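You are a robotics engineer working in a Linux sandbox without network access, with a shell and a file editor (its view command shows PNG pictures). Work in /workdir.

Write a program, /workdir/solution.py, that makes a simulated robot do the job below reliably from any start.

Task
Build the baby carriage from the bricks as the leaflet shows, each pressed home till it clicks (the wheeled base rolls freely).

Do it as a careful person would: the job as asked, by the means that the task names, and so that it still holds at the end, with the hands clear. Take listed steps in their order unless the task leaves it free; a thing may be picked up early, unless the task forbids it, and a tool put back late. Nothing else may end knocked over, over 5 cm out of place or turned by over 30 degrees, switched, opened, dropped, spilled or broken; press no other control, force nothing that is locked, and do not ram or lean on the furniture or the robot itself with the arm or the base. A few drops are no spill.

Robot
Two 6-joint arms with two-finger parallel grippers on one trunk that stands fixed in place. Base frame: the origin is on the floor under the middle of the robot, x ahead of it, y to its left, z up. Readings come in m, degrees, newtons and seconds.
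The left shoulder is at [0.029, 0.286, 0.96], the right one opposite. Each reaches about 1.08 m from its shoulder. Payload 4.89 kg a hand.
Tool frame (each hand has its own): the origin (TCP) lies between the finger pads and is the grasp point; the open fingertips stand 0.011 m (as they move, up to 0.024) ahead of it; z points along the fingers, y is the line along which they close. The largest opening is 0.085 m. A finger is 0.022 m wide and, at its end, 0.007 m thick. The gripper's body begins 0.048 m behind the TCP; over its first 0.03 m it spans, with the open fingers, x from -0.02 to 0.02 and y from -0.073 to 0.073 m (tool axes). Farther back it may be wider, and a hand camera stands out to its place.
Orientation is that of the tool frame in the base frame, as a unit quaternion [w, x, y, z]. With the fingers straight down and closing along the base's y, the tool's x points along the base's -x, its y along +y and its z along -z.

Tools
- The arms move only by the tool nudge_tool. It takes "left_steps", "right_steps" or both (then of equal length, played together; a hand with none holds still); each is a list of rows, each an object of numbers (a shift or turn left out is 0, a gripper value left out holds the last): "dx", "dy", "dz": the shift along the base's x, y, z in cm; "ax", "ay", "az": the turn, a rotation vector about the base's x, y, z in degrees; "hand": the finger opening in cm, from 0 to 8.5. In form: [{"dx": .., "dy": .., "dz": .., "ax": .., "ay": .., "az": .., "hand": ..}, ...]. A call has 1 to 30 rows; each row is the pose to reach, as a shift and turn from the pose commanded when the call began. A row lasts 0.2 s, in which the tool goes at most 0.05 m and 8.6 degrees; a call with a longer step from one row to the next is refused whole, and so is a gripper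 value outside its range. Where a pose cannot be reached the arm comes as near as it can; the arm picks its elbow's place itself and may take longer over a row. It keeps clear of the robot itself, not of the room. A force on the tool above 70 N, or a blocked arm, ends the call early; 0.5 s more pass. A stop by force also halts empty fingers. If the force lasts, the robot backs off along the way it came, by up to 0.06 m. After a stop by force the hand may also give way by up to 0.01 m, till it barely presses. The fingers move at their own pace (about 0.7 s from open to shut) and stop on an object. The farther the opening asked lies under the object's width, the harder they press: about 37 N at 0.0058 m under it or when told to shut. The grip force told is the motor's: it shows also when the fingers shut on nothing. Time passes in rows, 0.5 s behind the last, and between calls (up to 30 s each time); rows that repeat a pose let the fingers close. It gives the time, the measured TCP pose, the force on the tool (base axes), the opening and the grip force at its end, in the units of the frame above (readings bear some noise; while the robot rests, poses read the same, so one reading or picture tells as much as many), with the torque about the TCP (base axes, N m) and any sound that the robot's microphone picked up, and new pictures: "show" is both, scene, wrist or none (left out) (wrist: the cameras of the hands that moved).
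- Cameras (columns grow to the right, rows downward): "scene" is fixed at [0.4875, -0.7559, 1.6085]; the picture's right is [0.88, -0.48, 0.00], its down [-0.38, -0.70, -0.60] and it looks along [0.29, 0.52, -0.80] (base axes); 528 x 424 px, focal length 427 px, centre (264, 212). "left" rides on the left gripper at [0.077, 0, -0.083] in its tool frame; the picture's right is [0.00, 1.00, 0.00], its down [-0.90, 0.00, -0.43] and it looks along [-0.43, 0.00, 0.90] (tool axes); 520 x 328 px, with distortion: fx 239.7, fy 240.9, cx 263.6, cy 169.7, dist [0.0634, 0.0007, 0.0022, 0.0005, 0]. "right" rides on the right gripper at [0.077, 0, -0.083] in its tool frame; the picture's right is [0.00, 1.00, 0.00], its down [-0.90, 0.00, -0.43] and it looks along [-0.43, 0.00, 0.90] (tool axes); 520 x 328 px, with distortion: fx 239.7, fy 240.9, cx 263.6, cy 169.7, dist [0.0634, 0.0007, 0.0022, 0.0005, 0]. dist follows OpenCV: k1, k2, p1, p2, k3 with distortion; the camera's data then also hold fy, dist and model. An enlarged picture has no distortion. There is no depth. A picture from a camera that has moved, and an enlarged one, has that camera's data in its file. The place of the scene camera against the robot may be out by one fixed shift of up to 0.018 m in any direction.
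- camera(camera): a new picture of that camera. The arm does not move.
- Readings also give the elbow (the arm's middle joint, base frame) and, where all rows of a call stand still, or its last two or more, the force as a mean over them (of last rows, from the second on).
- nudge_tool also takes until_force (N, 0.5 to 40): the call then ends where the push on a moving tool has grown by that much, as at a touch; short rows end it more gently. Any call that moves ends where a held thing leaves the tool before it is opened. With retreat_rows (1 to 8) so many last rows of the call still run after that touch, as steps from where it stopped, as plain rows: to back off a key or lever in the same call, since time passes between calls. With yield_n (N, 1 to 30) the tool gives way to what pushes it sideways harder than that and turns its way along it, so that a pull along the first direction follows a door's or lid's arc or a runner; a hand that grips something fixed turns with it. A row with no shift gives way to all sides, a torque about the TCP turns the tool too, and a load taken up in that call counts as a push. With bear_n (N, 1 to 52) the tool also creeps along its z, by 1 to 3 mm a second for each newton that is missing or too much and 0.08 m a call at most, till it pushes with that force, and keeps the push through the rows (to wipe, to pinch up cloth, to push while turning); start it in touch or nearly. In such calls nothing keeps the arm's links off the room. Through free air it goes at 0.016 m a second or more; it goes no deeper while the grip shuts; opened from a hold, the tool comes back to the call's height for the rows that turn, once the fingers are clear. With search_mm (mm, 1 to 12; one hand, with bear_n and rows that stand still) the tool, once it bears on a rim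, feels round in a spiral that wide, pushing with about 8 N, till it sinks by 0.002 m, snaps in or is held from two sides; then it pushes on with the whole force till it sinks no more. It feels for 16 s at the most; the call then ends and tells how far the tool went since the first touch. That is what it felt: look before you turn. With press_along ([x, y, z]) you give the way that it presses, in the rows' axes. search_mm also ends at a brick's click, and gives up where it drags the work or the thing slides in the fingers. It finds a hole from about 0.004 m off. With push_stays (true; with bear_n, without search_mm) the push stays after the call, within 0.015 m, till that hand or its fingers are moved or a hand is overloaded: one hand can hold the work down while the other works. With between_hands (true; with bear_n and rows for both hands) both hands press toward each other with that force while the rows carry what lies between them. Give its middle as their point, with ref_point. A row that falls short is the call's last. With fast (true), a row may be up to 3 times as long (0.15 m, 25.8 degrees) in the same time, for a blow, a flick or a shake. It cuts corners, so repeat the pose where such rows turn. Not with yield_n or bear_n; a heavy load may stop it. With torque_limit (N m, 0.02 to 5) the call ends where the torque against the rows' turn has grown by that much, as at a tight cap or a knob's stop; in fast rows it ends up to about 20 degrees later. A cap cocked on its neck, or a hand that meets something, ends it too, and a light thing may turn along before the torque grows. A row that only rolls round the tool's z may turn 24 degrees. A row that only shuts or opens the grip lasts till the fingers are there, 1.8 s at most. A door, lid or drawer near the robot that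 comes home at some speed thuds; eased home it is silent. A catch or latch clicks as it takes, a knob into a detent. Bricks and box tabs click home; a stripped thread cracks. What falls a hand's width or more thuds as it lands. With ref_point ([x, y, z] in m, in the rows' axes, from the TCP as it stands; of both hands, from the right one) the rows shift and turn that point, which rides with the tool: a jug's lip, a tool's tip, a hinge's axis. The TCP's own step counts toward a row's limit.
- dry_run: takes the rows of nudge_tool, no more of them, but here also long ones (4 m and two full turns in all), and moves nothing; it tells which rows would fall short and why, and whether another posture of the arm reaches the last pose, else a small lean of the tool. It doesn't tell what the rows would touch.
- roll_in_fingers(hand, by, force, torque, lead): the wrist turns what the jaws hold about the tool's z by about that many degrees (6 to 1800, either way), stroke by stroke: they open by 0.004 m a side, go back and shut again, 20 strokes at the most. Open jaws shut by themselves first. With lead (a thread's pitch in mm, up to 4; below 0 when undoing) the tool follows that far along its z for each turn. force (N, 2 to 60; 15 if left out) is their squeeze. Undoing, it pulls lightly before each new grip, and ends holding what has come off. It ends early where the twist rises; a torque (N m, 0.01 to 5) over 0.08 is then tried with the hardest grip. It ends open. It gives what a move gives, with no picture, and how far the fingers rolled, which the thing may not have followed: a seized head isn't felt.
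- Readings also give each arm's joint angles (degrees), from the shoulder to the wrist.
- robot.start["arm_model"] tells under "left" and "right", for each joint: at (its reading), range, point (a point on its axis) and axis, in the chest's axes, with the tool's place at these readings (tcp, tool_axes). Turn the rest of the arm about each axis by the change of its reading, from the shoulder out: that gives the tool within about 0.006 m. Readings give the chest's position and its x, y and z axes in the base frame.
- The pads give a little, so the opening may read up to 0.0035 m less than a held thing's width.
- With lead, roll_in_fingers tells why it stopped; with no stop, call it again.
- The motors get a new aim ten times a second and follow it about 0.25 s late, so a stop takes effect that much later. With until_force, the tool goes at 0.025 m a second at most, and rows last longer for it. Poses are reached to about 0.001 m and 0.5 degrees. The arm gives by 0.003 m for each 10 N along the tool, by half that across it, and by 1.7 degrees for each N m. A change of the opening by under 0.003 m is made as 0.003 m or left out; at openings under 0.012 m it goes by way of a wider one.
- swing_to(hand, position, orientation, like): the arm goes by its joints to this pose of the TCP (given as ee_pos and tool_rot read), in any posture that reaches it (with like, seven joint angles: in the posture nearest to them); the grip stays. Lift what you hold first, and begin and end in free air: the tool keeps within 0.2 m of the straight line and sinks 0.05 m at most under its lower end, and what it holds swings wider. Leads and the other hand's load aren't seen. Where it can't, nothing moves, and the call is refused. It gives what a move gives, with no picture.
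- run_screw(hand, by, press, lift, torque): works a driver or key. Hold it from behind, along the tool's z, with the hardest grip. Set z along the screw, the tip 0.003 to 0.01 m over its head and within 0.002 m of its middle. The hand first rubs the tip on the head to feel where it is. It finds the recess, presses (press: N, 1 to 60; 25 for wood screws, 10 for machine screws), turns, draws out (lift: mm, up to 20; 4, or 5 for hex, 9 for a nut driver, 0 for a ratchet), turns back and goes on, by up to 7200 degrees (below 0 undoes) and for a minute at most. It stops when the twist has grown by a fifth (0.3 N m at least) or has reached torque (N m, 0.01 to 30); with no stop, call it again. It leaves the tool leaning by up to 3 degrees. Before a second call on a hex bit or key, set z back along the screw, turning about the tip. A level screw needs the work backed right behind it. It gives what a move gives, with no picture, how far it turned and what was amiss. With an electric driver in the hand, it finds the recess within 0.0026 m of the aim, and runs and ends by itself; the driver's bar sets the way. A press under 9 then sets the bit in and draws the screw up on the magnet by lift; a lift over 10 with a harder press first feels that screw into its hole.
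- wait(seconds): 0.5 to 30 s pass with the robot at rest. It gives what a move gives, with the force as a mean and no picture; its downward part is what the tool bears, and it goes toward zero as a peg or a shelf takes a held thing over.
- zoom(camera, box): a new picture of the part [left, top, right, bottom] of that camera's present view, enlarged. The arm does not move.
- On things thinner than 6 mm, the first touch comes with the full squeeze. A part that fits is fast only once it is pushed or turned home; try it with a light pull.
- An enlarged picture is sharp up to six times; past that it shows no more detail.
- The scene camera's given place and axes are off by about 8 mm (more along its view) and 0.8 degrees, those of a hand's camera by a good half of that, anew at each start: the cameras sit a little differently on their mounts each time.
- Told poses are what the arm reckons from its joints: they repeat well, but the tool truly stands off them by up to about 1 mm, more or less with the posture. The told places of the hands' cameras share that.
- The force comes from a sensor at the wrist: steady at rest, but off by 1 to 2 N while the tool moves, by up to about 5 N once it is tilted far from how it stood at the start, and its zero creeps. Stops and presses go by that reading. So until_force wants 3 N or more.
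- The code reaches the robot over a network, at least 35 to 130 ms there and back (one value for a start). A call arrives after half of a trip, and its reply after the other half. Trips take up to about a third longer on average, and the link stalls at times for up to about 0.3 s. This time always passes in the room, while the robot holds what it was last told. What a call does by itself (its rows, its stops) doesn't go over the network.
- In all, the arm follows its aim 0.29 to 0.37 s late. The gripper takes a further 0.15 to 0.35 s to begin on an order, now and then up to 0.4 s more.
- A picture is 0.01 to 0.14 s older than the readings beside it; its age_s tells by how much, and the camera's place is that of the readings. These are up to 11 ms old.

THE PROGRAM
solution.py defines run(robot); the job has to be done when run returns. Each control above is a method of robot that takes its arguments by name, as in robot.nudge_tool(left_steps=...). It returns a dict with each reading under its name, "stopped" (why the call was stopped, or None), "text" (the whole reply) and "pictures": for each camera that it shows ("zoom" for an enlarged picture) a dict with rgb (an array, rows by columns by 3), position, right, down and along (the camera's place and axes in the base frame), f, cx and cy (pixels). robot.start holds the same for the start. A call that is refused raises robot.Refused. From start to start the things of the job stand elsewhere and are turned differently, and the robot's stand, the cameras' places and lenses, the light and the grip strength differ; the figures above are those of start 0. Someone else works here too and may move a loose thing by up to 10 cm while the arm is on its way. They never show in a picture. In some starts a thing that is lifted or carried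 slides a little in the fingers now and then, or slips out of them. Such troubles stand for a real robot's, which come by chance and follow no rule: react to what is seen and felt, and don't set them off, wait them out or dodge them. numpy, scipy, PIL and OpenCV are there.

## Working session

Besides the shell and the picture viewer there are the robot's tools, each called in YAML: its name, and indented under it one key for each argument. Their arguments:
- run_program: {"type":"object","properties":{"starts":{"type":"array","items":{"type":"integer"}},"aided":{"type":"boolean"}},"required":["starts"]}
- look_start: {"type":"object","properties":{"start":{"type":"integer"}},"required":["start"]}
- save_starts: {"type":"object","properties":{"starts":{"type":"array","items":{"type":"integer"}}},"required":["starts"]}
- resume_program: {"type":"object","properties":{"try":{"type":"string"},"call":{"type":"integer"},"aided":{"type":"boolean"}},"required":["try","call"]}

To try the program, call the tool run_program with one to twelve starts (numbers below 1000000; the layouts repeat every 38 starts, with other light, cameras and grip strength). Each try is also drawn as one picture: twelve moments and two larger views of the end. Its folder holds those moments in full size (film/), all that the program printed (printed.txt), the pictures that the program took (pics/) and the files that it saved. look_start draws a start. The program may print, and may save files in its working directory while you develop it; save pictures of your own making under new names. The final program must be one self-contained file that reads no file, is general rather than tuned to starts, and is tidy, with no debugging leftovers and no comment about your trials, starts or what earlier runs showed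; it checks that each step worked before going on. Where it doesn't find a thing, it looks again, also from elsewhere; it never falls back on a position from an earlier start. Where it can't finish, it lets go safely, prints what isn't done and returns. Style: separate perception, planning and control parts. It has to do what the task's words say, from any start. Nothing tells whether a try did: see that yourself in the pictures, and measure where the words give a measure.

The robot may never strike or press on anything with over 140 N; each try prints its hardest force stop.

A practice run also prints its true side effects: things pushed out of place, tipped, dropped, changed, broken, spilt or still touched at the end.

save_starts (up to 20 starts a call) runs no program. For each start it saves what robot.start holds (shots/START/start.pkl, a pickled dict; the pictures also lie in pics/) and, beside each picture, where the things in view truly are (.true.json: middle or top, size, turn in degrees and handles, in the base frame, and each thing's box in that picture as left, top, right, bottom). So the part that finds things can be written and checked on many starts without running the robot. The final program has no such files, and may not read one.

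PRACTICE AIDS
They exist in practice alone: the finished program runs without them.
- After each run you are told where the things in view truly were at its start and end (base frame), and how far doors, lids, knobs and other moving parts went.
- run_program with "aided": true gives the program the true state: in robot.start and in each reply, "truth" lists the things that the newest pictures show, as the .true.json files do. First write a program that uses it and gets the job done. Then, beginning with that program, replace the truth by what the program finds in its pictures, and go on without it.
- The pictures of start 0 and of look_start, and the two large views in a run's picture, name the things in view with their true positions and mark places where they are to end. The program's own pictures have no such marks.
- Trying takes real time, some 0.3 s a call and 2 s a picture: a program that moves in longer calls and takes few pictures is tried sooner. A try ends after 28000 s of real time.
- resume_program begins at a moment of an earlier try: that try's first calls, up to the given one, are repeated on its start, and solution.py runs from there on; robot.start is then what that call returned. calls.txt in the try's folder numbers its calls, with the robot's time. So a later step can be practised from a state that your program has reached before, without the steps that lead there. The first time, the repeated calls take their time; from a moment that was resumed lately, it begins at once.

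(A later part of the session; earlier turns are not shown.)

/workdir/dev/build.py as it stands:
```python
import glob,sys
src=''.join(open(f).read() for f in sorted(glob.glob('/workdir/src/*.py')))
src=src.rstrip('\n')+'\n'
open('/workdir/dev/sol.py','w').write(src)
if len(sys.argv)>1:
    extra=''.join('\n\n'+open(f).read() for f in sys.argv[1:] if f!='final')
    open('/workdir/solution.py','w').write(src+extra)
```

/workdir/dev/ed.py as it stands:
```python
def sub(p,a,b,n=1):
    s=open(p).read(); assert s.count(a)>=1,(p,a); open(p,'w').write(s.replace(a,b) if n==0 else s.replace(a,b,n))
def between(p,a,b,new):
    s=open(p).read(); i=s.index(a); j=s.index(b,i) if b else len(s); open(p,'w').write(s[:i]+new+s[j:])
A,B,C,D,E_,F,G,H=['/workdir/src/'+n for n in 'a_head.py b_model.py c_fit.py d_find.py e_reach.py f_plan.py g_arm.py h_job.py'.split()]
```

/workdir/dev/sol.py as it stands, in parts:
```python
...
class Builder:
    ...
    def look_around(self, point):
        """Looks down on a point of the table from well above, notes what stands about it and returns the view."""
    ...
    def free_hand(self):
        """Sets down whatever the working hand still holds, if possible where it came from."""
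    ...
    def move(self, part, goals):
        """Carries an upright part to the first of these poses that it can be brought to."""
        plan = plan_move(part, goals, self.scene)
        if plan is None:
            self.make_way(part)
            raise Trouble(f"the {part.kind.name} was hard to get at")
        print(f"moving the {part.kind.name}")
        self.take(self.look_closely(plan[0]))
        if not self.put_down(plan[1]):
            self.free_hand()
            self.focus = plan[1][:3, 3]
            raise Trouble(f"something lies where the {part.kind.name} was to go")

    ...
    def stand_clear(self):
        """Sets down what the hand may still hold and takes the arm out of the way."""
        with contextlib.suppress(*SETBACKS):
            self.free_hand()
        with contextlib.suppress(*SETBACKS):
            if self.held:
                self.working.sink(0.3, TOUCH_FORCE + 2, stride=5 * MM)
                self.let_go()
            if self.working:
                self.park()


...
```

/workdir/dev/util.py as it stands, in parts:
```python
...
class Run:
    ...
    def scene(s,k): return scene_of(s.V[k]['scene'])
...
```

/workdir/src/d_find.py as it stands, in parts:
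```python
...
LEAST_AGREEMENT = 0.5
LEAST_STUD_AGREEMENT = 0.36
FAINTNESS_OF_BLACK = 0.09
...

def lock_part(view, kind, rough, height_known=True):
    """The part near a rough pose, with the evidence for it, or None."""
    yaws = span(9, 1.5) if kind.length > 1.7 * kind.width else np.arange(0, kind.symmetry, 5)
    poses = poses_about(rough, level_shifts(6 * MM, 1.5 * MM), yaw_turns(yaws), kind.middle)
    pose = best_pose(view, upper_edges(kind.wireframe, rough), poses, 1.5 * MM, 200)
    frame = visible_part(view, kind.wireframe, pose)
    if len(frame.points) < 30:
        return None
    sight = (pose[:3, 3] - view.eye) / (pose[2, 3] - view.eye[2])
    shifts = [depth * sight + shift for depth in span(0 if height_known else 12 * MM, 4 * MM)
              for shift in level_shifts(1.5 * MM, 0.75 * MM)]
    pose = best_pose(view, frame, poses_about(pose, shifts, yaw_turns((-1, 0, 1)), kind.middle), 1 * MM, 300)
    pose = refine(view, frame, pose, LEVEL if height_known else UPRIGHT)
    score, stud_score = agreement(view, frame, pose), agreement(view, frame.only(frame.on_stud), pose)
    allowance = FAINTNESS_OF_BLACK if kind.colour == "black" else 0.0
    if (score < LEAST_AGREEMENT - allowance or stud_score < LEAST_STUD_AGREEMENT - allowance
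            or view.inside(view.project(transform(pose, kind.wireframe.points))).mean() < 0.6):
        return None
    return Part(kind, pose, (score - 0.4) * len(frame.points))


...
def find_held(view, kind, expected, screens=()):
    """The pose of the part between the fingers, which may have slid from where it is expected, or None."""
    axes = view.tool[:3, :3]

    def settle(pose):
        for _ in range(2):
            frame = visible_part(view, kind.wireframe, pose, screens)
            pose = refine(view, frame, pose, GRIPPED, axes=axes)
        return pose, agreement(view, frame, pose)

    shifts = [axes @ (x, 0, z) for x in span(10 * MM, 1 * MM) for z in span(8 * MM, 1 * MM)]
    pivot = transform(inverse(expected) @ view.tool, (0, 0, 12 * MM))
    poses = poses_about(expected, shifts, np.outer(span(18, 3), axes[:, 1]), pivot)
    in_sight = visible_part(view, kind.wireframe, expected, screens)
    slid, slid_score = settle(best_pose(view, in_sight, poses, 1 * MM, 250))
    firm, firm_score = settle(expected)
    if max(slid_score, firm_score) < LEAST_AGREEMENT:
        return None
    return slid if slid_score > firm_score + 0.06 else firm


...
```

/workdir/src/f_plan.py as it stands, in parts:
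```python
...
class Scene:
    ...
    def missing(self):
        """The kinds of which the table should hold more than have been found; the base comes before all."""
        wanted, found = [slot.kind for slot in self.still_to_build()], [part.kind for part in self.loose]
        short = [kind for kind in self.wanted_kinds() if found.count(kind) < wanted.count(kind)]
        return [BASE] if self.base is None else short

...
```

```bash
cd /workdir && cat src/a_head.py src/g_arm.py && cat dev/wrap.py dev/rep.py dev/ends.py
```

```text
"""Builds the brick baby carriage of the leaflet with a two-armed robot.

The file has five parts: geometry, the model (parts, leaflet, hand), perception,
planning and control.  Lengths are in metres, angles in degrees, and a pose is a
4 x 4 matrix.  A part's own frame has its origin in the middle of its underside,
x along its length and z up through its studs.
"""
import contextlib
import functools
import itertools
from dataclasses import dataclass

import cv2
import numpy as np
from scipy.optimize import least_squares
from scipy.spatial import ConvexHull
from scipy.spatial.transform import Rotation

# =============================================================================
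# Geometry
# =============================================================================

MM = 0.001


def make_pose(position=(0, 0, 0), turn=(0, 0, 0)):
    """The pose with this position and this rotation vector."""
    pose = np.eye(4)
    pose[:3, :3] = cv2.Rodrigues(np.radians(np.asarray(turn, float)))[0]
    pose[:3, 3] = position
    return pose


def level_pose(x, y, z, yaw=0.0):
    return make_pose((x, y, z), (0, 0, yaw))


def shifted(pose, shift):
    moved = pose.copy()
    moved[:3, 3] += shift
    return moved


def inverse(pose):
    result = np.eye(4)
    result[:3, :3] = pose[:3, :3].T
    result[:3, 3] = -pose[:3, :3].T @ pose[:3, 3]
    return result


def transform(pose, points):
    return np.asarray(points) @ pose[:3, :3].T + pose[:3, 3]


def turn_of(pose):
    return Rotation.from_matrix(pose[:3, :3]).as_rotvec(degrees=True)


def yaw_of(pose):
    return np.degrees(np.arctan2(pose[1, 0], pose[0, 0]))


def lean_of(pose):
    """The angle between the pose's z and the vertical."""
    return np.degrees(np.arccos(np.clip(pose[2, 2], -1, 1)))


def wrap(angle, period=360.0):
    return (angle + period / 2) % period - period / 2


def heading(yaw):
    return np.array([np.cos(np.radians(yaw)), np.sin(np.radians(yaw)), 0.0])


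def unit(vector):
    return vector / np.linalg.norm(vector)


def flat_distance(a, b):
    return float(np.hypot(*(a[:2, 3] - b[:2, 3])))


def span(limit, step):
    """Evenly spaced values from -limit to limit, zero among them."""
    count = int(round(limit / step))
    return np.arange(-count, count + 1) * step


@dataclass(frozen=True)
class Box:
    pose: np.ndarray
    half: np.ndarray

    @staticmethod
    def between(low, high):
        low, high = np.minimum(low, high), np.maximum(low, high)
        return Box(make_pose((low + high) / 2), (high - low) / 2)

    def moved(self, pose):
        return Box(pose @ self.pose, self.half)

    def grown(self, margin):
        return Box(self.pose, self.half + margin)

    def corners(self):
        return transform(self.pose, np.array(list(itertools.product((-1, 1), repeat=3))) * self.half)

    def planes(self):
        """Rows (normal, offset) with normal . point <= offset inside the box."""
        normals = np.vstack([self.pose[:3, :3].T, -self.pose[:3, :3].T])
        return np.c_[normals, normals @ self.pose[:3, 3] + np.tile(self.half, 2)]


def box_gaps(first, second):
    """For each pair of boxes from the two lists, the widest gap along a separating axis."""
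    axes_a = np.array([box.pose[:3, :3].T for box in first])[:, None]
    axes_b = np.array([box.pose[:3, :3].T for box in second])[None]
    axes_a, axes_b = np.broadcast_arrays(axes_a, axes_b)
    crosses = np.cross(axes_a[:, :, :, None], axes_b[:, :, None]).reshape(len(first), len(second), 9, 3)
    lengths = np.linalg.norm(crosses, axis=-1, keepdims=True)
    crosses /= np.where(lengths > 1e-4, lengths, np.inf)
    axes = np.concatenate([axes_a, axes_b, crosses], axis=2)
    apart = np.array([box.pose[:3, 3] for box in first])[:, None] - [box.pose[:3, 3] for box in second]
    half_a = np.array([box.half for box in first])[:, None, None]
    half_b = np.array([box.half for box in second])[None, :, None]
    gaps = (np.abs(axes @ apart[..., None])[..., 0]
            - (np.abs(axes @ axes_a.swapaxes(-1, -2)) * half_a).sum(-1)
            - (np.abs(axes @ axes_b.swapaxes(-1, -2)) * half_b).sum(-1))
    return np.where(np.linalg.norm(axes, axis=-1) > 0.5, gaps, -np.inf).max(-1)


def clearance(first, second):
    return float(box_gaps(first, second).min()) if first and second else np.inf


def lowest(boxes):
    return min(box.corners()[:, 2].min() for box in boxes)


def moved_planes(pose, planes):
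    normals = planes[:, :3] @ pose[:3, :3].T
    return np.c_[normals, planes[:, 3] + normals @ pose[:3, 3]]


def hidden(points, eye, solids):
    """Which points have one of the convex solids between them and the eye."""
    covered = np.zeros(len(points), bool)
    for planes in solids:
        at_point = points @ planes[:, :3].T - planes[:, 3] + 0.2 * MM
        at_eye = planes[:, :3] @ eye - planes[:, 3] + 0.2 * MM
        crossing = at_point / (at_point - at_eye + 1e-12)
        enter = np.where(at_point > 0, np.where(at_eye > 0, 2.0, crossing), 0.0).max(1)
        leave = np.where((at_point <= 0) & (at_eye > 0), crossing, 1.0).min(1)
        covered |= enter < leave
    return covered



# =============================================================================
# Control: one arm
# =============================================================================

ROWS_PER_CALL = 22
STRIDE = 30 * MM


class Trouble(Exception):
    """A step did not work out; it may after a fresh look."""


# A picture that no fit can make sense of counts as trouble, too.
SETBACKS = (Trouble, ValueError, IndexError, cv2.error)


class Arm:
    """One arm with its hand and camera.  `aim` is the commanded pose, `pose` the measured one."""

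    def __init__(self, robot, side):
        self.robot, self.side = robot, side
        self.lens = robot.start["pictures"][side]
        self.mount = np.eye(4)
        self.joints = 0  # those heard to click home while this arm moved, less those heard to pop loose
        self._read(robot.start)
        self.aim = self.pose

    def _read(self, reply):
        w, x, y, z = reply[self.side + "_tool_rot"]
        self.pose = make_pose(reply[self.side + "_ee_pos"], Rotation.from_quat((x, y, z, w)).as_rotvec(degrees=True))
        self.opening = reply[self.side + "_gripper_width"]
        self.force = np.array(reply[self.side + "_contact_force"])
        self.stopped = reply["stopped"] or ("out of reach" if "out of reach" in reply["text"] else None)
        heard = str(reply.get("heard"))
        self.joints += heard.count("click") - heard.count("pop")

    @property
    def empty(self):
        """Whether the fingers have shut on nothing or have just lost what they held."""
        return self.opening < 3 * MM or "left the tool" in (self.stopped or "")

    def _call(self, control, **arguments):
        try:
            return control(**arguments)
        except self.robot.Refused as refusal:
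            raise Trouble(f"the robot refused: {refusal}") from refusal

    def _row(self, pose, opening):
        values = np.r_[100 * (pose[:3, 3] - self.aim[:3, 3]), turn_of(pose @ inverse(self.aim))]
        row = dict(zip(("dx", "dy", "dz", "ax", "ay", "az"), values.tolist()))
        return row if opening is None else {**row, "hand": 100 * float(opening)}

    def _aim_after(self, rows):
        """The pose that the robot holds as commanded once it has played these rows, or some of them."""
        def off(pose):
            return np.linalg.norm(pose[:3, 3] - self.pose[:3, 3])

        if not self.stopped:
            return self.pose if off(rows[-1]) > 2 * MM and np.linalg.norm(self.force) < 2.5 else rows[-1]
        if "row's line" not in self.stopped:
            return self.pose
        return min((pose for start, end in zip([self.aim] + rows, rows)
                    for pose in between(self.side, start, end, 0.2 * MM)), key=off)

    def play(self, poses, opening=None, **options):
        """Runs through these poses, one a row.  Tells whether it got to the end."""
        for first in range(0, len(poses), ROWS_PER_CALL):
            batch = poses[first:first + ROWS_PER_CALL]
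            rows = [self._row(pose, opening) for pose in batch]
            self._read(self._call(self.robot.nudge_tool, **{self.side + "_steps": rows}, **options))
            self.aim = self._aim_after(batch)
            if self.stopped:
                return False
        return True

    def follow(self, waypoints, opening=None, stride=STRIDE, **options):
        """Goes straight from waypoint to waypoint, pausing at each so as not to cut the corner."""
        poses = [self.aim]
        for goal in waypoints:
            if not np.allclose(goal, poses[-1], atol=1e-5):
                poses += between(self.side, poses[-1], goal, stride) + [goal, goal]
        return self.play(poses[1:-2] or poses, opening, **options)

    def rise(self, height, **options):
        return self.follow([shifted(self.aim, (0, 0, height))], **options)

    def level_with(self, pose):
        """Rises or sinks to the height of this pose."""
        return self.rise(pose[2, 3] - self.aim[2, 3])

    def sink(self, depth, force, stride=1 * MM):
        """Lowers the tool till it pushes with this force; tells whether it came to that."""
        return not self.rise(-depth, stride=stride, until_force=force)

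    def set_fingers(self, opening):
        for _ in range(2):
            self.play([self.aim], opening)
            if abs(self.opening - opening) < 1.5 * MM:
                return

    def zoom(self, box):
        reply = self._call(self.robot.zoom, camera=self.side, box=[int(edge) for edge in box])
        return View(reply["pictures"]["zoom"], self.pose, self.opening, self.mount)

    def look(self, points, least_width=130):
        """An enlarged picture that takes in these points."""
        local = transform(inverse(self.pose @ CAMERA), points)
        pixels = (self.lens["cx"], self.lens["cy"]) + self.lens["f"] * local[:, :2] / np.maximum(local[:, 2:], 0.02)
        size = np.array(self.lens["rgb"].shape[1::-1])
        low, high = np.clip(pixels.min(0), 0, size), np.clip(pixels.max(0), 0, size)
        half = size / 2 * min(1.0, max(((high - low) / size).max(), least_width / size[0]))
        middle = np.clip((low + high) / 2, half, size - half)
        return self.zoom(np.r_[middle - half, middle + half])
import pickle, traceback, builtins, time
np.set_printoptions(precision=2,suppress=True,linewidth=220)
NOW=[0.0,0]; VIEWS=[]; BB=[None]
def LOG(*a):
    with open('log.txt','a') as f: builtins.print('%6.1f #%d v%d'%(*NOW,len(VIEWS)-1),*a,file=f)
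print=LOG
class Spy:
    def __init__(s,robot): s.robot=robot; s.start=robot.start; s.Refused=robot.Refused; s.truth=robot.start.get('truth')
    def __getattr__(s,name):
        def call(**k):
            r=getattr(s.robot,name)(**k); NOW[0]=r.get('t',NOW[0]); NOW[1]+=1; s.last=r
            if r.get('truth'): s.truth=r['truth']
            if name=='nudge_tool':
                h='left' if 'left_steps' in k else 'right'
                odd=[l[:110] for l in r['text'].split('\n') if not l.startswith(('left_','right_','chest','t:','left joints','right joints'))]
                with open('moves.txt','a') as f: builtins.print('%6.1f #%d'%tuple(NOW),h[0],len(k[h+'_steps']),np.array(list(k[h+'_steps'][-1].values())),{a:b for a,b in k.items() if 'steps' not in a} or '',r[h+'_ee_pos'],'F',r[h+'_contact_force'],'w',r[h+'_gripper_width'],r[h+'_finger_force'],odd or '',file=f)
            return r
        return call
def p6(T): return np.r_[T[:3,3]*1000,turn_of(T)]
def _snap(b):
    sc=b.scene; c=lambda T: None if T is None else T.copy()
    return dict(table=sc.table,leaflet=c(sc.leaflet),base=c(sc.base),built=[LEAFLET_STEPS.index(s) for s in sc.built],loose=[(p.kind.name,p.pose.copy()) for p in sc.loose],ground=sc.ground,held=b.held and (b.held.kind.name,b.held.pose.copy()))
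_zoom=Arm.zoom
def _z(self,box):
    v=_zoom(self,box)
    VIEWS.append(dict(call=NOW[1],side=self.side,f=v.focal,cx=v.centre[0]+.5,cy=v.centre[1]+.5,told=v.told,tool=v.tool,opening=v.opening,mount=v.mount,scene=_snap(BB[0]),truth=self.robot.truth))
    return v
Arm.zoom=_z
_sw=Builder.sight_work
def _sight(self,slot,slack):
    held,seat=_sw(self,slot,slack); self.dev_seat=seat
    if VERBOSE: LOG('    sight',slot.kind.name,p6(inverse(seat)@held),'held',p6(self.held.pose@placing_hold(slot))[[0,2,4]],'base',self.scene.base[:2,3]*1000,'%.1f'%yaw_of(self.scene.base))
    return held,seat
Builder.sight_work=_sight
_press=Builder.press
def _pr(self,force):
    arm=self.working
    if not self.held:
        ok=_press(self,force); LOG('  thumb',ok); return ok
    seat=self.dev_seat; e=p6(inverse(seat)@arm.pose@self.held.pose)
    ok=_press(self,force)
    LOG('  press',arm.side[0],self.held.kind.name,force,'OK' if ok else 'FAIL',e,'low',p6(inverse(seat)@arm.pose@self.held.pose)[:3],'stop',bool(arm.stopped))
    return ok
Builder.press=_pr
_ofs=Builder.offset_from_seat
def _o(self,slot):
    r=_ofs(self,slot); LOG('     offset',None if r is None else p6(r),'held',p6(self.held.pose@placing_hold(slot))[[0,2,4]]); return r
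Builder.offset_from_seat=_o
_sip=Builder.shows_in_place
def _s(self,slot):
    r=_sip(self,slot)
    if not r: LOG('  NOT SHOWN',slot.kind.name)
    return r
Builder.shows_in_place=_s
_ff=StrayFit.find
def _f(self,near):
    p=_ff(self,near); LOG('   stray',self.kind.name,len(self.views),'at',near*1000,'fit',p.centre*1000,'lean %.0f low %.1f score %.2f'%(lean_of(p.pose),1000*(p.corners[:,2].min()-self.table),p.evidence)); return p
StrayFit.find=_f
_co=Builder.close_on
def _c(self,grip):
    if not stands(grip.part.pose,self.scene.table): LOG('   grip',grip.side,tool_angles(grip.tool),'w %.0f'%(grip.width*1000),'area %.0f'%(bearing_area(grip)*1e6))
    return _co(self,grip)
Builder.close_on=_c
_pd=Builder.put_down
def _p(self,goal):
    if lean_of(goal)>1: LOG('   put',goal[:3,3]*1000,'lean %.0f'%lean_of(goal),tool_angles(goal@inverse(self.held.pose)))
    return _pd(self,goal)
Builder.put_down=_p
VERBOSE=False
def run(robot):
    b=BB[0]=Builder(Spy(robot))
    try: main(b)
    except Exception: LOG(traceback.format_exc())
    try: b.stand_clear()
    except Exception: LOG(traceback.format_exc())
    import resource; LOG('built %d joints %d cpu %.0f mem %d'%(len(b.scene.built),b.joints,time.process_time(),resource.getrusage(0).ru_maxrss/1000))
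    pickle.dump(dict(views=VIEWS,mounts={s:a.mount for s,a in b.arms.items()},scene=_snap(b)),open('data.pkl','wb'))
def main(b): b.build()
import sys,glob,re
for a in sys.argv[1:]:
    for d in sorted(glob.glob(f'/workdir/runs/{a}*')):
        try: L=open(d+'/log.txt').read().split('\n')
        except Exception as e: print(d,e); continue
        ok=sum(' OK ' in l for l in L); fail=sum(' FAIL ' in l for l in L)
        print('==',d.split('/')[-1],'ok',ok,'fail',fail)
        tb=False
        for l in L:
            if 'Traceback' in l: tb=True
            if not l.strip() or ' OK ' in l or ' FAIL ' in l or l.strip().startswith(('~','^')): continue
            if tb and l.startswith('    '): continue
            if tb and 'File' in l: print('      ',re.sub(r'.*line ','',l)); continue
            print('  ',l.replace('stopped in row','row').replace('; the commanded pose is now the measured one','')[:150])
import cv2,glob,sys,numpy as np
ims=[]
for d in sorted(glob.glob(f'/workdir/runs/{sys.argv[1]}_*'),key=lambda d:int(d.split('start')[-1])):
    f=sorted(glob.glob(d+'/pics/*_zoom.png'),key=lambda f:int(f.split('/')[-1].split('_')[0]))[-1]
    im=cv2.resize(cv2.imread(f),(480,303),interpolation=cv2.INTER_AREA)
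    cv2.putText(im,d.split('start')[-1],(5,25),0,0.8,(255,0,255),2); ims.append(im)
while len(ims)%3: ims.append(ims[0]*0)
cv2.imwrite('/workdir/dev/v.png',np.vstack([np.hstack(ims[i:i+3]) for i in range(0,len(ims),3)]))
```

```bash
cd /workdir && cp -r src src_bak5 && cat > /tmp/e1.py <<'EOF'
import sys; sys.path.insert(0,'/workdir/dev')
from ed import *
sub(D,'''def lock_part(view, kind, rough, height_known=True):''','''def faintness(kind):
    """By how much less the edges of this kind of part may agree with a picture."""
    return FAINTNESS_OF_BLACK if kind.colour == "black" else 0.0


def lock_part(view, kind, rough, height_known=True):''')
sub(D,'''    allowance = FAINTNESS_OF_BLACK if kind.colour == "black" else 0.0
    if (score < LEAST_AGREEMENT - allowance or stud_score < LEAST_STUD_AGREEMENT - allowance
''','''    if (score < LEAST_AGREEMENT - faintness(kind) or stud_score < LEAST_STUD_AGREEMENT - faintness(kind)
''')
sub(D,'''    if max(slid_score, firm_score) < LEAST_AGREEMENT:''','''    if max(slid_score, firm_score) < LEAST_AGREEMENT - faintness(kind):''')
sub(H,'''        self.free_hand()
        if thorough:''','''        if self.held:
            self.free_hand()
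            if self.scene.missing():
                views.append(self.look_around(self.focus))
        if thorough:''')
EOF
python3 /tmp/e1.py && sed -n 180,200p src/d_find.py && grep -n "def missing" -A8 src/*.py && grep -n "def note" -A14 src/f_plan.py && python3 dev/build.py dev/wrap.py && python3 dev/lint.py
```

```text
def upper_edges(frame, pose):
    """The edges of a wireframe at this pose that show from above, however it is turned."""
    heights = transform(pose, frame.points)[:, 2]
    overhead = transform(inverse(pose), pose[:3, 3] + (0, 0, 1.0))
    level = np.abs(frame.tangents @ pose[2, :3]) < 0.9
    return frame.only((heights > heights.min() + 1 * MM) & level & ~hidden(frame.points, overhead, frame.solids))


def level_shifts(limit, step):
    return [(x, y, 0) for x in span(limit, step) for y in span(limit, step)]


def yaw_turns(yaws):
    return [(0, 0, yaw) for yaw in yaws]


def faintness(kind):
    """By how much less the edges of this kind of part may agree with a picture."""
    return FAINTNESS_OF_BLACK if kind.colour == "black" else 0.0

src/f_plan.py:37:    def missing(self):
src/f_plan.py-38-        """The kinds of which the table should hold more than have been found; the base comes before all."""
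src/f_plan.py-39-        wanted, found = [slot.kind for slot in self.still_to_build()], [part.kind for part in self.loose]
src/f_plan.py-40-        short = [kind for kind in self.wanted_kinds() if found.count(kind) < wanted.count(kind)]
src/f_plan.py-41-        return [BASE] if self.base is None else short
src/f_plan.py-42-
src/f_plan.py-43-    def set_table(self, height):
src/f_plan.py-44-        self.table = height
src/f_plan.py-45-        for pose in [part.pose for part in self.loose + self.members()[:1]]:
53:    def note(self, part):
54-        """Notes a part that stands upright on the table."""
55-        pose = level_pose(*part.pose[:2, 3], self.table, yaw_of(part.pose))
56-        if part.kind is BASE:
57-            self.base = pose
58-        else:
59-            self.loose.append(Part(part.kind, pose))
60-
61:    def note_base(self, pose):
62-        """Notes where the base has been seen, if it has."""
63-        if pose is not None:
64-            self.note(Part(BASE, pose))
65-
66-    def forget(self, part):
67-        self.loose = [other for other in self.loose if other is not part]
68-        self.strays = [other for other in self.strays if other is not part]
69-        if part.kind is BASE:
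70-            self.base = None
71-
72-    def leaflet_boxes(self):
73-        return [] if self.leaflet is None else [LEAFLET_BOX.moved(self.leaflet)]
74-
75-    def leaflet_screens(self):
unused run
```

```bash
cd /workdir && cat src/f_plan.py
```

```text
# =============================================================================
# Planning: grips, places and routes
# =============================================================================

CLUTTER_HEIGHT = BRICK_HEIGHT + STUD_HEIGHT
LOOK_DISTANCE = 75 * MM
PLACING_MARGIN = 25 * MM
STEEP_TILTS = np.arange(-60, 61, 7.5)
USUAL_TABLE_HEIGHT = 0.74  # only where the cameras begin to look; the table is then measured and felt
# The turn, tilt and distance of each look at the brick that a camera is checked on.
CALIBRATION_VIEWS = ((-110, 0, 0.18), (-60, 0, 0.30), (-20, 25, 0.18), (0, -12, 0.19),
                     (20, 20, 0.32), (60, 0, 0.26), (110, 0, 0.18))
CALIBRATION_KINDS = (BLUE, SKY, YELLOW, RED, GREEN_3, GREEN_4)
LEAST_SIGHTINGS = 5


class Scene:
    """What is known of the table and the things on it."""

    def __init__(self):
        self.table = USUAL_TABLE_HEIGHT
        self.leaflet = None
        self.base = None
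        self.built = []
        self.loose = []  # the parts that stand upright on the table
        self.strays = []  # the parts that are known to lie otherwise
        self.ground = None

    def still_to_build(self):
        return [slot for slot in LEAFLET_STEPS if slot not in self.built]

    def wanted_kinds(self):
        return list(dict.fromkeys(slot.kind for slot in self.still_to_build()))

    def missing(self):
        """The kinds of which the table should hold more than have been found; the base comes before all."""
        wanted, found = [slot.kind for slot in self.still_to_build()], [part.kind for part in self.loose]
        short = [kind for kind in self.wanted_kinds() if found.count(kind) < wanted.count(kind)]
        return [BASE] if self.base is None else short

    def set_table(self, height):
        self.table = height
        for pose in [part.pose for part in self.loose + self.members()[:1]]:
            pose[2, 3] = height

    def mark_ground(self):
        """Takes the stretch that the parts lie on as safe table to work on."""
        corners = [box.corners() for part in self.loose + self.members() for box in part.boxes]
        self.ground = ConvexHull(np.vstack(corners)[:, :2]).equations

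    def note(self, part):
        """Notes a part that stands upright on the table."""
        pose = level_pose(*part.pose[:2, 3], self.table, yaw_of(part.pose))
        if part.kind is BASE:
            self.base = pose
        else:
            self.loose.append(Part(part.kind, pose))

    def note_base(self, pose):
        """Notes where the base has been seen, if it has."""
        if pose is not None:
            self.note(Part(BASE, pose))

    def forget(self, part):
        self.loose = [other for other in self.loose if other is not part]
        self.strays = [other for other in self.strays if other is not part]
        if part.kind is BASE:
            self.base = None

    def leaflet_boxes(self):
        return [] if self.leaflet is None else [LEAFLET_BOX.moved(self.leaflet)]

    def leaflet_screens(self):
        return [] if self.leaflet is None else [transform(self.leaflet, LEAFLET_CORNERS)]

    def members(self):
        """The base and the parts on it."""
        if self.base is None:
            return []
        return [Part(BASE, self.base)] + [Part(slot.kind, self.base @ slot.pose) for slot in self.built]

    def carriage(self):
        return [box for part in self.members() for box in part.boxes]

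    def carriage_solids(self):
        return () if self.base is None else carriage_wireframe(tuple(self.built)).moved(self.base).solids

    def clutter(self, *without):
        """The boxes of everything but the carriage and these parts."""
        parts = [part for part in self.loose + self.strays if part not in without]
        return [box for part in parts for box in part.boxes] + self.leaflet_boxes()

    def obstacles(self, without=None):
        """The boxes of everything but one part."""
        return self.clutter(without) + ([] if without and without.kind is BASE else self.carriage())

    def screens(self):
        """The corners of the things that may hide a loose part or be mistaken for one."""
        return [box.corners() for box in self.carriage()] + self.leaflet_screens()

    def beyond_ground(self, points):
        """How far these points go beyond the stretch of table that the parts were found on."""
        return float((points[:, :2] @ self.ground[:, :2].T + self.ground[:, 2]).max())

    def on_table(self, points):
        return self.beyond_ground(points) < 0


@dataclass(frozen=True)
class Grip:
    """A way to take a part: `hold` is the tool's pose in the part's frame."""
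    side: str
    part: Part
    hold: np.ndarray
    width: float
    opening: float

    @property
    def tool(self):
        return self.part.pose @ self.hold

    def above(self, distance):
        """The tool pose from which the open fingers come down over the part."""
        across = self.tool[:3, 1]
        return shifted(self.tool, distance * unit((0, 0, 1) - across[2] * across))


def hold_of(kind, turn=0, offset=0.0, tilt=0, roll=0):
    """The tool's pose on an upright part, and the width between the pads."""
    width = kind.width if turn % 180 == 0 else kind.length
    lean, side_lean = np.sin(np.radians((tilt, abs(roll))))
    tips = heading(turn) * (offset + 12 * MM * lean)
    tips[2] = kind.tip_height + 11 * MM * lean + (width / 2 + 8 * MM) * side_lean
    return backed_off(tool_pose(tips, turn, tilt, roll), fingertip(width)), width


@functools.cache
def placing_hold(slot):
    """The hold to press a part home: fingers beside the carriage, camera over its middle."""
    if slot.yaw:
        return hold_of(slot.kind)[0]
    return hold_of(slot.kind, 0 if slot.column > 5 else 180, -slot.inward)[0]


def placing_poses(base, slot):
    turns = (0, 180) if slot.yaw else (0,)
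    return [base @ slot.pose @ level_pose(0, 0, 0, turn) @ placing_hold(slot) for turn in turns]


def approach_pose(side, base, slot):
    """A tool pose above and short of the slot, from which the camera sees the slot bare."""
    tools = [tool for tool in placing_poses(base, slot) if reaches(side, tool, 0)] or placing_poses(base, slot)
    tool = shifted(min(tools, key=lambda tool: abs(wrist_turn(side, tool))), (0, 0, CLUTTER_HEIGHT + 10 * MM))
    poses = [shifted(tool, -short * tool[:3, 0]) for short in (36 * MM, 18 * MM)]
    return next((pose for pose in poses if reaches(side, pose)), tool)


def lined_up(kind, pose, goal):
    """Whether a part at this pose would sink onto the studs under the goal."""
    apart = transform(pose, kind.studs - (0, 0, kind.height)) - transform(goal, kind.studs - (0, 0, kind.height))
    return np.linalg.norm(apart[:, :2], axis=1).max() < 0.5 * MM and np.abs(apart[:, 2]).max() < 1 * MM


def pressing_force(slot):
    return min(max(22.0, 10.0 + 3.4 * studs_under(slot)), 34.0)


def plan_thumb(scene, slot):
    """An arm and the pose in which its shut fingers touch the studs of the part in this slot, or None."""
    inward = 0.0 if slot.kind.form == "slope" else np.sign(5 - slot.column) * slot.inward
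    top = transform(scene.base @ slot.pose, slot.kind.studs.mean(0)) + inward * scene.base[:3, 0]
    tools = [backed_off(tool_pose(top, yaw_of(scene.base) + turn), STUD_HEIGHT + fingertip(0)) for turn in (0, 180)]
    obstacles = carriage_boxes(scene.base, [other for other in scene.built if other is not slot]) + scene.clutter()
    plans = [(side, tool) for side, tool in itertools.product(SIDES, tools)
             if reaches(side, backed_off(tool, 35 * MM), 8 * MM)
             and clearance(arm_boxes(side, backed_off(tool, 3 * MM), 0), obstacles) > 2 * MM]
    return min(plans, key=lambda plan: abs(wrist_turn(*plan)), default=None)


def holds_well(slot, held, opening):
    """Whether a part that sits like this in the fingers can still be pressed into its slot."""
    tool = inverse(held.pose)
    tips = lowest([pad.moved(tool) for pad in hand_boxes(opening)[:2]])
    floor = -3.5 * MM if slot.bricks_below else STUD_HEIGHT - 0.5 * MM
    return floor < tips < slot.kind.height - 2 * MM and lean_of(tool) > 170


def can_place(side, base, slot, margin):
    return any(reaches(side, backed_off(tool, 30 * MM), margin) for tool in placing_poses(base, slot))


def can_build(side, base, margin):
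    outermost = (LEAFLET_STEPS[0], LEAFLET_STEPS[-4], *LEAFLET_STEPS[-3:])
    return all(can_place(side, base, slot, margin) for slot in outermost)


def near(boxes, point, distance):
    return [box for box in boxes
            if np.linalg.norm((box.pose[:3, 3] - point)[:2]) < distance + np.linalg.norm(box.half)]


def fitted_grip(side, part, hold, width, obstacles, room=1.5 * MM):
    """The grip with the widest opening that has room among the obstacles, or None."""
    tool = part.pose @ hold
    if not all(reaches(side, pose, 4 * MM + 2.5 * room) for pose in (tool, shifted(tool, (0, 0, 40 * MM)))):
        return None
    for play in (7 * MM, 4 * MM, 2 * MM):
        opening = min(width + 2 * play, FULL_OPENING)
        boxes = arm_boxes(side, tool, opening)
        if (clearance(boxes[:4], near(obstacles, tool[:3, 3], 0.08)) > room + play / 3
                and clearance(boxes[4:], obstacles) > room + 5 * MM):
            return Grip(side, part, hold, width, opening)
    return None


def placing_grips(side, part, slot, obstacles, room=1.5 * MM):
    """The grips with which this arm could take the part and put it straight into the slot."""
    holds = [level_pose(0, 0, 0, turn) @ placing_hold(slot) for turn in range(0, 360, part.kind.symmetry)]
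    grips = [fitted_grip(side, part, hold, part.kind.width, obstacles, room) for hold in holds]
    return [grip for grip in grips if grip]


def moving_grips(part, obstacles):
    """Grips that serve to carry the part elsewhere, the plainest first."""
    kind = part.kind
    turns = (0, 180) if kind.length > 70 * MM or kind.form == "slope" else (0, 90, 180, 270)
    slide = 30 * MM if kind is BASE else max(kind.length / 2 - 20 * MM, 0)
    offsets = sorted({0, -slide / 2, -slide, slide / 2}, key=abs)
    rolls = (0, -3, 3) if kind.height < BRICK_HEIGHT else (0, -6, 6)
    for roll, tilt, offset in itertools.product(rolls, (0, 12, 22, 32, 40), offsets):
        grips = [fitted_grip(side, part, *hold_of(kind, turn, offset, tilt, roll), obstacles)
                 for side in SIDES for turn in turns if offset == 0 or turn % 180 == 0]
        yield from sorted(filter(None, grips), key=grip_cost)


def grip_cost(grip):
    """Low for a roomy, narrow grip well within the arm's reach and the wrist's turn."""
    return (grip.width / 0.1 - (grip.opening - grip.width) / 0.02 - min(spare_reach(grip.side, grip.tool), 0.1) / 0.1
            + abs(wrist_turn(grip.side, grip.tool)) / 300)


def plan_move(part, goals, scene):
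    """A grip and the first of the goal poses to which it can bring the part, or None."""
    obstacles = scene.obstacles(without=part)
    for grip in itertools.islice(moving_grips(part, obstacles), 12):
        for goal in goals:
            if fitted_grip(grip.side, Part(part.kind, goal), grip.hold, grip.width, obstacles):
                return grip, goal
    return None


def inspection_pose(grip, scene):
    """A tool pose over the part, as near to the grip as may be, from which the camera has it in plain sight."""
    part, obstacles = grip.part, scene.obstacles(without=grip.part)
    yaw, tilt, _ = tool_angles(grip.tool)
    poses = [backed_off(grip.tool, LOOK_DISTANCE + 35 * MM * (part.kind is BASE))]
    poses += [viewing_pose(part.centre, yaw + turn, lean, distance) for distance in (0.19, 0.27)
              for lean in (0, tilt, 25) for turn in (0, 45, -45, 90, -90, 135, -135, 180)]
    solids = [box.planes() for box in obstacles if box.corners()[:, 2].max() > scene.table + 2 * CLUTTER_HEIGHT]
    poses = (pose for pose in poses if reaches(grip.side, pose, 8 * MM)
             and clearance(arm_boxes(grip.side, pose, FULL_OPENING), obstacles) > 10 * MM)
    return next((pose for pose in poses
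                 if hidden(part.corners, transform(pose, CAMERA_PLACE), solids).mean() < 0.1), None)


def overshadowed(scene, slot):
    """The loose parts that will be hard to get at once this slot is filled."""
    obstacles = [box.grown(6 * MM) for box in carriage_boxes(scene.base, scene.built + [slot])]
    return [part for part in scene.loose if flat_distance(part.pose, scene.base) < 0.2
            and part.kind in [later.kind for later in scene.still_to_build() if later is not slot]
            and not any(lean_of(grip.tool) > 167 for grip in itertools.islice(moving_grips(part, obstacles), 1))]


def slots_before(kind):
    """The slots that are filled before the last part of this kind is wanted."""
    return LEAFLET_STEPS[:max(index for index, slot in enumerate(LEAFLET_STEPS) if slot.kind is kind)]


def free_spots(part, scene, site, most=40):
    """Poses on the table, nearest first, from which the part can go straight onto a carriage at the site."""
    slot = LEAFLET_STEPS[len(slots_before(part.kind))]
    sides = [side for side in SIDES if can_build(side, site, PLACING_MARGIN)] or list(SIDES)
    obstacles = scene.obstacles(without=part) + carriage_boxes(site, slots_before(part.kind))
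    places = itertools.product(np.arange(0.6, 0.95, 0.02), span(0.7, 0.02))
    spots = []
    for x, y in sorted(places, key=lambda place: np.linalg.norm(place - part.centre[:2])):
        close = near(obstacles, np.array([x, y, 0]), 0.1)
        if not any(reaches(side, tool_pose((x, y, scene.table)), 40 * MM) for side in sides):
            continue
        for turn in (0, 30, -30, 60, -60, 90, -90, 135, -135, 180):
            spot = Part(part.kind, level_pose(x, y, scene.table, yaw_of(part.pose) + turn))
            if (scene.on_table(spot.corners) and clearance(spot.boxes, close) > 22 * MM
                    and any(placing_grips(side, spot, slot, obstacles, 8 * MM) for side in sides)):
                spots.append(spot.pose)
        if len(spots) >= most:
            break
    return spots


def off_the_table(side, tool, width, table):
    """Whether the fingers, shut on this width or open, and the rest of the arm keep off the table."""
    return all(lowest(boxes[:4]) > table + 0.9 * MM and lowest(boxes[4:]) > table + 9 * MM
               for boxes in (arm_boxes(side, tool, opening) for opening in (width, min(width + 14 * MM, FULL_OPENING))))


def lean_left(part):
    """How far a part that is let go like this is from upright: it falls onto its underside or is best on its side."""
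    lean, foot = lean_of(part.pose), part.corners[part.corners[:, 2].argmin()]
    falls_upright = lean < 40 or lean < 80 and (part.centre - foot)[:2] @ part.pose[:2, 2] < -2 * MM
    return lean if falls_upright else 85 + abs(lean - 90)


def attitudes(kind, hold, width):
    """The poses in which a part in this hold may be set down at the origin, the most upright first."""
    poses = []
    for pose in [np.eye(4)] + [tool_pose((0, 0, 0), 0, tilt) @ inverse(hold) for tilt in STEEP_TILTS]:
        hand = [box.moved(pose @ hold) for box in hand_boxes(width)]
        foot = lowest(Part(kind, pose).boxes)
        floor = min(foot, lowest(hand[:4]) - 1 * MM)
        if foot - floor < 6 * MM and lowest(hand[4:]) > floor + 9 * MM and (pose @ hold)[2, 2] < -0.4:
            poses.append(shifted(pose, -np.r_[transform(pose, kind.middle)[:2], floor]))
    return sorted(poses, key=lambda pose: lean_left(Part(kind, pose)))


def resting_places(grip, origin, scene):
    """Poses on the table at which the hand can set down what it holds: its origin, then others near by."""
    part, obstacles = grip.part, scene.obstacles()

    def fits(pose, room):
        spot = Part(part.kind, pose)
        return (reaches(grip.side, pose @ grip.hold)
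                and clearance(spot.boxes, near(obstacles, spot.centre, 0.15)) > room
                and off_the_table(grip.side, pose @ grip.hold, grip.width, scene.table - 0.3 * MM)
                and fitted_grip(grip.side, spot, grip.hold, grip.width, obstacles, room / 3))

    if stands(origin, scene.table) and fits(origin, 8 * MM):
        yield origin
    places = itertools.product(np.arange(0.6, 0.95, 0.04), span(0.7, 0.04))
    places = sorted(places, key=lambda place: np.linalg.norm(place - part.centre[:2]))
    for rest, room in itertools.product(attitudes(part.kind, grip.hold, grip.width), (30 * MM, 10 * MM)):
        yaw = tool_angles(grip.tool)[0] - tool_angles(rest @ grip.hold)[0]
        for x, y in places:
            poses = [level_pose(x, y, scene.table, yaw + turn) @ rest for turn in sorted(range(-150, 181, 30), key=abs)]
            yield from itertools.islice(
                (pose for pose in poses if scene.on_table(transform(pose, part.kind.corners)) and fits(pose, room)), 1)


def stands(pose, table):
    """Whether a part at this pose stands upright on the table."""
    return lean_of(pose) < 3 and abs(pose[2, 3] - table) < 2 * MM


def pinches(part):
    """Tool poses, each with its width, whose fingertips meet across a part that may lie any way up."""
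    kind, (lengthwise, crosswise, upward) = part.kind, part.pose[:3, :3].T
    if kind.form == "round" and abs(upward[2]) < 0.95:
        crosswise = unit(np.cross(upward, (0, 0, 1)))
    slide = np.clip(kind.length / 2 - PITCH, 0, 30 * MM)
    spans = [(lengthwise, kind.length, 0)]
    for offset in sorted({0, slide, -slide}):
        spans += [(crosswise, kind.width, offset), (upward, kind.height + STUD_HEIGHT, offset)]
    for (axis, width, offset), way, tilt in itertools.product(spans, (1, -1), STEEP_TILTS[::2]):
        if abs(axis[2]) < 0.6 and width < 70 * MM:
            x, y, z = way * axis
            tool = tool_pose(part.boxes[0].pose[:3, 3] + offset * lengthwise,
                             np.degrees(np.arctan2(-x, y)), 0, np.degrees(np.arcsin(z))) @ make_pose(turn=(0, -tilt, 0))
            yield backed_off(tool, fingertip(width) - 5 * MM), width


def bearing_area(grip):
    """How much of the pads' faces bears on the part from both sides."""
    x, z = (axis.ravel() for axis in np.meshgrid(span(10 * MM, 1 * MM), fingertip(grip.width) - np.arange(1, 35) * MM))
    inside = [np.any([(transform(grip.hold, np.c_[x, np.full_like(x, y), z]) @ planes[:, :3].T < planes[:, 3]).all(1)
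                      for planes in grip.part.kind.wireframe.solids], 0)
              for y in np.array([-1, 1]) * (grip.width / 2 - 1 * MM)]
    return np.all(inside, 0).sum() * MM ** 2


def righting_grips(part, obstacles, table):
    """Grips on a part that may lie any way up."""
    for (tool, width), side in itertools.product(pinches(part), SIDES):
        if not reaches(side, tool, 0):
            continue
        centred = Grip(side, part, inverse(part.pose) @ tool, width, width)
        tools = [centred.above(lift) for lift in np.arange(0, 15, 2) * MM]
        grips = (fitted_grip(side, part, inverse(part.pose) @ tool, width, obstacles)
                 for tool in tools if off_the_table(side, tool, width, table + 0.8 * MM))
        grip = next(filter(None, grips), None)
        if (grip and bearing_area(grip) > 55 * MM ** 2
                and clearance([box.moved(grip.tool) for box in hand_boxes(width)[4:]], part.boxes) > 3 * MM):
            yield grip


def righting_cost(grip):
    """Low for a firm and easy grip with which the part can be set down nearly upright."""
    kind = grip.part.kind
    lean = min((lean_left(Part(kind, pose)) for pose in attitudes(kind, grip.hold, grip.width)), default=180)
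    tilt = 180 - lean_of(grip.tool)
    return max(lean, 10) + 0.2 * tilt + 5 * grip_cost(grip) - min(bearing_area(grip) / MM ** 2, 250) / 25


def easy_to_take(part, obstacles, table):
    obstacles = [box.grown(5 * MM) for box in obstacles]
    grips = moving_grips(part, obstacles) if stands(part.pose, table) else righting_grips(part, obstacles, table)
    return any(lean_of(grip.tool) > 155 and spare_reach(grip.side, grip.tool) > 25 * MM for grip in grips)


def fingertip_poses(part):
    """Each arm's tool poses in which its shut fingers touch the top of the part, the most upright first."""
    top = part.corners[part.corners[:, 2] > part.corners[:, 2].max() - 1.5 * MM].mean(0)
    for tilt, turn, side in itertools.product((0, 15, 30, 40), (0, 30, -30, 60, -60, 90, -90), SIDES):
        tool = tool_pose(top, arm_plane(side, top)[0] + turn, tilt)
        yield side, backed_off(shifted(tool, -11 * MM * np.sign(tilt) * tool[:3, 0]), fingertip(0))


def plan_drag(part, scene):
    """An arm, its pose with the shut fingers on the part, and a shift that makes the part easy to take, or None."""
    obstacles = scene.obstacles(without=part)
    room = min(clearance(part.boxes, obstacles) - 1 * MM, 3 * MM)
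    touches = [(side, tool) for side, tool in fingertip_poses(part)
               if reaches(side, shifted(tool, (0, 0, 30 * MM)), 8 * MM)]
    for distance, way in itertools.product((0.03, 0.06, 0.09, 0.13), range(0, 360, 20)):
        path = [share * distance * heading(way) for share in np.linspace(0.1, 1, 10)]
        places = [Part(part.kind, shifted(part.pose, shift)) for shift in path]
        if not (scene.beyond_ground(places[-1].centre[None]) <= max(scene.beyond_ground(part.centre[None]), 0)
                and all(clearance(place.boxes, near(obstacles, place.centre, 0.1)) > room for place in places)
                and easy_to_take(places[-1], obstacles, scene.table)):
            continue
        for side, tool in touches:
            if all(reaches(side, pose, 8 * MM) and clearance(arm_boxes(side, pose, 0), obstacles) > 4 * MM
                   for pose in [tool] + [shifted(tool, shift) for shift in path]):
                return side, tool, path[-1]
    return None


def carriage_grips(scene):
    """Grips on the carriage, those nearest to its middle first."""
    members = scene.members()
    for member in sorted(members, key=lambda member: flat_distance(member.pose, scene.base)):
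        rest = [box for other in members if other is not member for box in other.boxes]
        yield from itertools.islice(moving_grips(member, scene.clutter() + rest), 3)


def plan_shift(scene, serves):
    """A grip on the carriage and the nearest pose that `serves` and that it can be slid to, or None."""
    grips, clutter = list(itertools.islice(carriage_grips(scene), 9)), scene.clutter()
    room = min(clearance(scene.carriage(), clutter) - 0.5 * MM, 6 * MM)

    def free(pose):
        return clearance(carriage_boxes(pose, scene.built), near(clutter, pose[:3, 3], 0.12)) > room

    for distance, turn, way in itertools.product((0.03, 0.06, 0.09, 0.12), (0, 25, -25), range(0, 360, 30)):
        path = [level_pose(*scene.base[:3, 3] + share * distance * heading(yaw_of(scene.base) + way),
                           yaw_of(scene.base) + share * turn) for share in np.linspace(0.1, 1, 10)]
        goal = path[-1]
        if (scene.on_table(transform(goal, WHEELS))
                and any(can_build(side, goal, PLACING_MARGIN + 5 * MM) for side in SIDES)
                and all(map(free, path)) and serves(goal)):
            for grip in grips:
                member = Part(grip.part.kind, goal @ inverse(scene.base) @ grip.part.pose)
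                if fitted_grip(grip.side, member, grip.hold, grip.width, clutter):
                    return grip, goal
    return None


def overview_pose(side, point):
    """A tool pose with a wide view of the table about this point."""
    yaw = arm_plane(side, point)[0]
    poses = [viewing_pose(point, yaw, tilt, 0.3) for tilt in (0, 10, 20, 30, 40)]
    return next((pose for pose in poses if reaches(side, pose)), poses[-1])


def poses_round(side, point, scene):
    """Tool poses from which the camera sees a point from different sides."""
    poses, solids = [], [box.planes() for box in scene.leaflet_boxes()]
    for turn in (0, 70, -70, 135, -135, 30, -30):
        yaw = arm_plane(side, point)[0] + turn
        choices = (viewing_pose(point, yaw, tilt, distance)
                   for tilt in (12, 0, 25, -12, 40) for distance in (0.21, 0.26, 0.32))
        poses += itertools.islice((pose for pose in choices if reaches(side, pose)
                                   and not hidden(point[None], transform(pose, CAMERA_PLACE), solids)[0]
                                   and clearance(arm_boxes(side, pose, FULL_OPENING), scene.obstacles()) > 25 * MM), 1)
    return sorted(poses[:5], key=lambda pose: wrist_turn(side, pose))


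def in_the_way(site, scene):
    """The loose parts that lie too near a base at this site."""
    boxes = carriage_boxes(site, ())
    return [part for part in scene.loose
            if flat_distance(part.pose, site) < 0.17 and clearance(part.boxes, boxes) < 14 * MM]


def site_cost(site, scene, takers):
    """About how many extra moves it takes to build at this site.  `takers` holds each part's arms."""
    sides = {side for side in SIDES if can_build(side, site, PLACING_MARGIN + 15 * MM)}
    if not sides:
        return np.inf
    blocking = in_the_way(site, scene) if site is not scene.base else []
    local = np.abs(transform(inverse(site), [part.centre for part in scene.loose]))
    overshadowed = (local[:, 0] < 0.11) & (local[:, 1] < 0.075)
    moves = sum(1.0 if part in blocking or not takers[part] & sides else 0.5 * shaded
                for part, shaded in zip(scene.loose, overshadowed))
    return moves + (2 - len(sides)) + (site is not scene.base) * (1 + 2 * flat_distance(site, scene.base))


def good_sites(scene):
    """Poses for the base to be built on, the best first; its present pose is among them if it will do."""
    takers = {part: {side for side in SIDES if reaches(side, tool_pose(part.centre))} for part in scene.loose}
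    sites = [level_pose(x, y, scene.table, yaw) for x in np.arange(0.64, 0.86, 0.02) for y in span(0.24, 0.02)
             for yaw in range(30, 151, 15)]
    sites = [site for site in sites if scene.on_table(transform(site, WHEELS))] + [scene.base]
    costs = [site_cost(site, scene, takers) for site in sites]
    for index in np.argsort(costs)[:np.isfinite(costs).sum()]:
        if sites[index] is scene.base or clearance(carriage_boxes(sites[index], ()), scene.leaflet_boxes()) > 0.06:
            yield sites[index]


def calibration_poses(side, mark):
    """Tool poses that show one part from many sides and distances."""
    yaw = arm_plane(side, mark.centre)[0]
    poses = [viewing_pose(mark.centre, yaw + turn, tilt, distance) for turn, tilt, distance in CALIBRATION_VIEWS]
    return [pose for pose in poses if reaches(side, pose)]


def calibration_marks(side, parts):
    """Those of the parts that this arm's camera can be checked on, the best first."""
    marks = [part for part in parts
             if part.kind in CALIBRATION_KINDS and len(calibration_poses(side, part)) >= LEAST_SIGHTINGS]
    return sorted(marks, key=lambda part: -min(spare_reach(side, tool_pose(part.centre)), 0.12) - part.evidence / 4000)


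def touch_spot(side, scene):
    """A bare place on the table for this arm to feel, as a tool pose at the table's height."""
    obstacles = scene.obstacles()
    places = [np.array([x, SIDES[side] * y, scene.table]) for x in np.arange(0.66, 0.86, 0.02)
              for y in np.arange(-0.04, 0.4, 0.02)]
    tools = [tool for tool in map(tool_pose, places) if scene.on_table(tool[None, :3, 3]) and reaches(side, tool, 0.05)]
    return max(tools, default=None, key=lambda tool: clearance(
        arm_boxes(side, backed_off(tool, fingertip(0)), 20 * MM)[:6], obstacles))


def toward(side, start, goal):
    """The pose on the straight way to the goal that is nearest to it and within the arm's reach."""
    return next((pose for pose in reversed(between(side, start, goal, 5 * MM))
                 if spare_reach(side, pose) > 8 * MM), start)


def route(side, start, goal, opening, load, scene):
    """Waypoints that take the tool up, across and down to the goal, clear of everything, or None.

    `load` is the list of boxes, in the tool frame, of what the hand holds.
    """
    obstacles = scene.obstacles()
    depth = max(pose[2, 3] - lowest([box.moved(pose) for box in hand_boxes(opening) + load])
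                for pose in [start] + between(side, start, goal, 2.0, 20.0))
    floor = scene.table + CLUTTER_HEIGHT + 12 * MM + depth

    def clear(first, second):
        return all(spare_reach(side, tool) > 4 * MM
                   and clearance(arm_boxes(side, tool, opening) + [box.moved(tool) for box in load],
                                 near(obstacles, tool[:3, 3], 0.45)) > 8 * MM
                   for tool in between(side, first, second, 20 * MM, 10.0))

    for rise, pull in sorted(itertools.product(np.arange(0, 0.25, 0.03), (0, 0.06, 0.12)), key=sum):
        highs = [shifted(pose, (0, 0, max(floor + rise - pose[2, 3], 0))) for pose in (start, goal)]
        inward = [shifted(straightened(pose), -pull * heading(arm_plane(side, pose[:3, 3])[0])) for pose in highs]
        waypoints = [toward(side, start, highs[0]), *inward, toward(side, goal, highs[1])]
        if all(clear(first, second) for first, second in zip(waypoints, waypoints[1:])):
            return waypoints + [goal]
    return None
```

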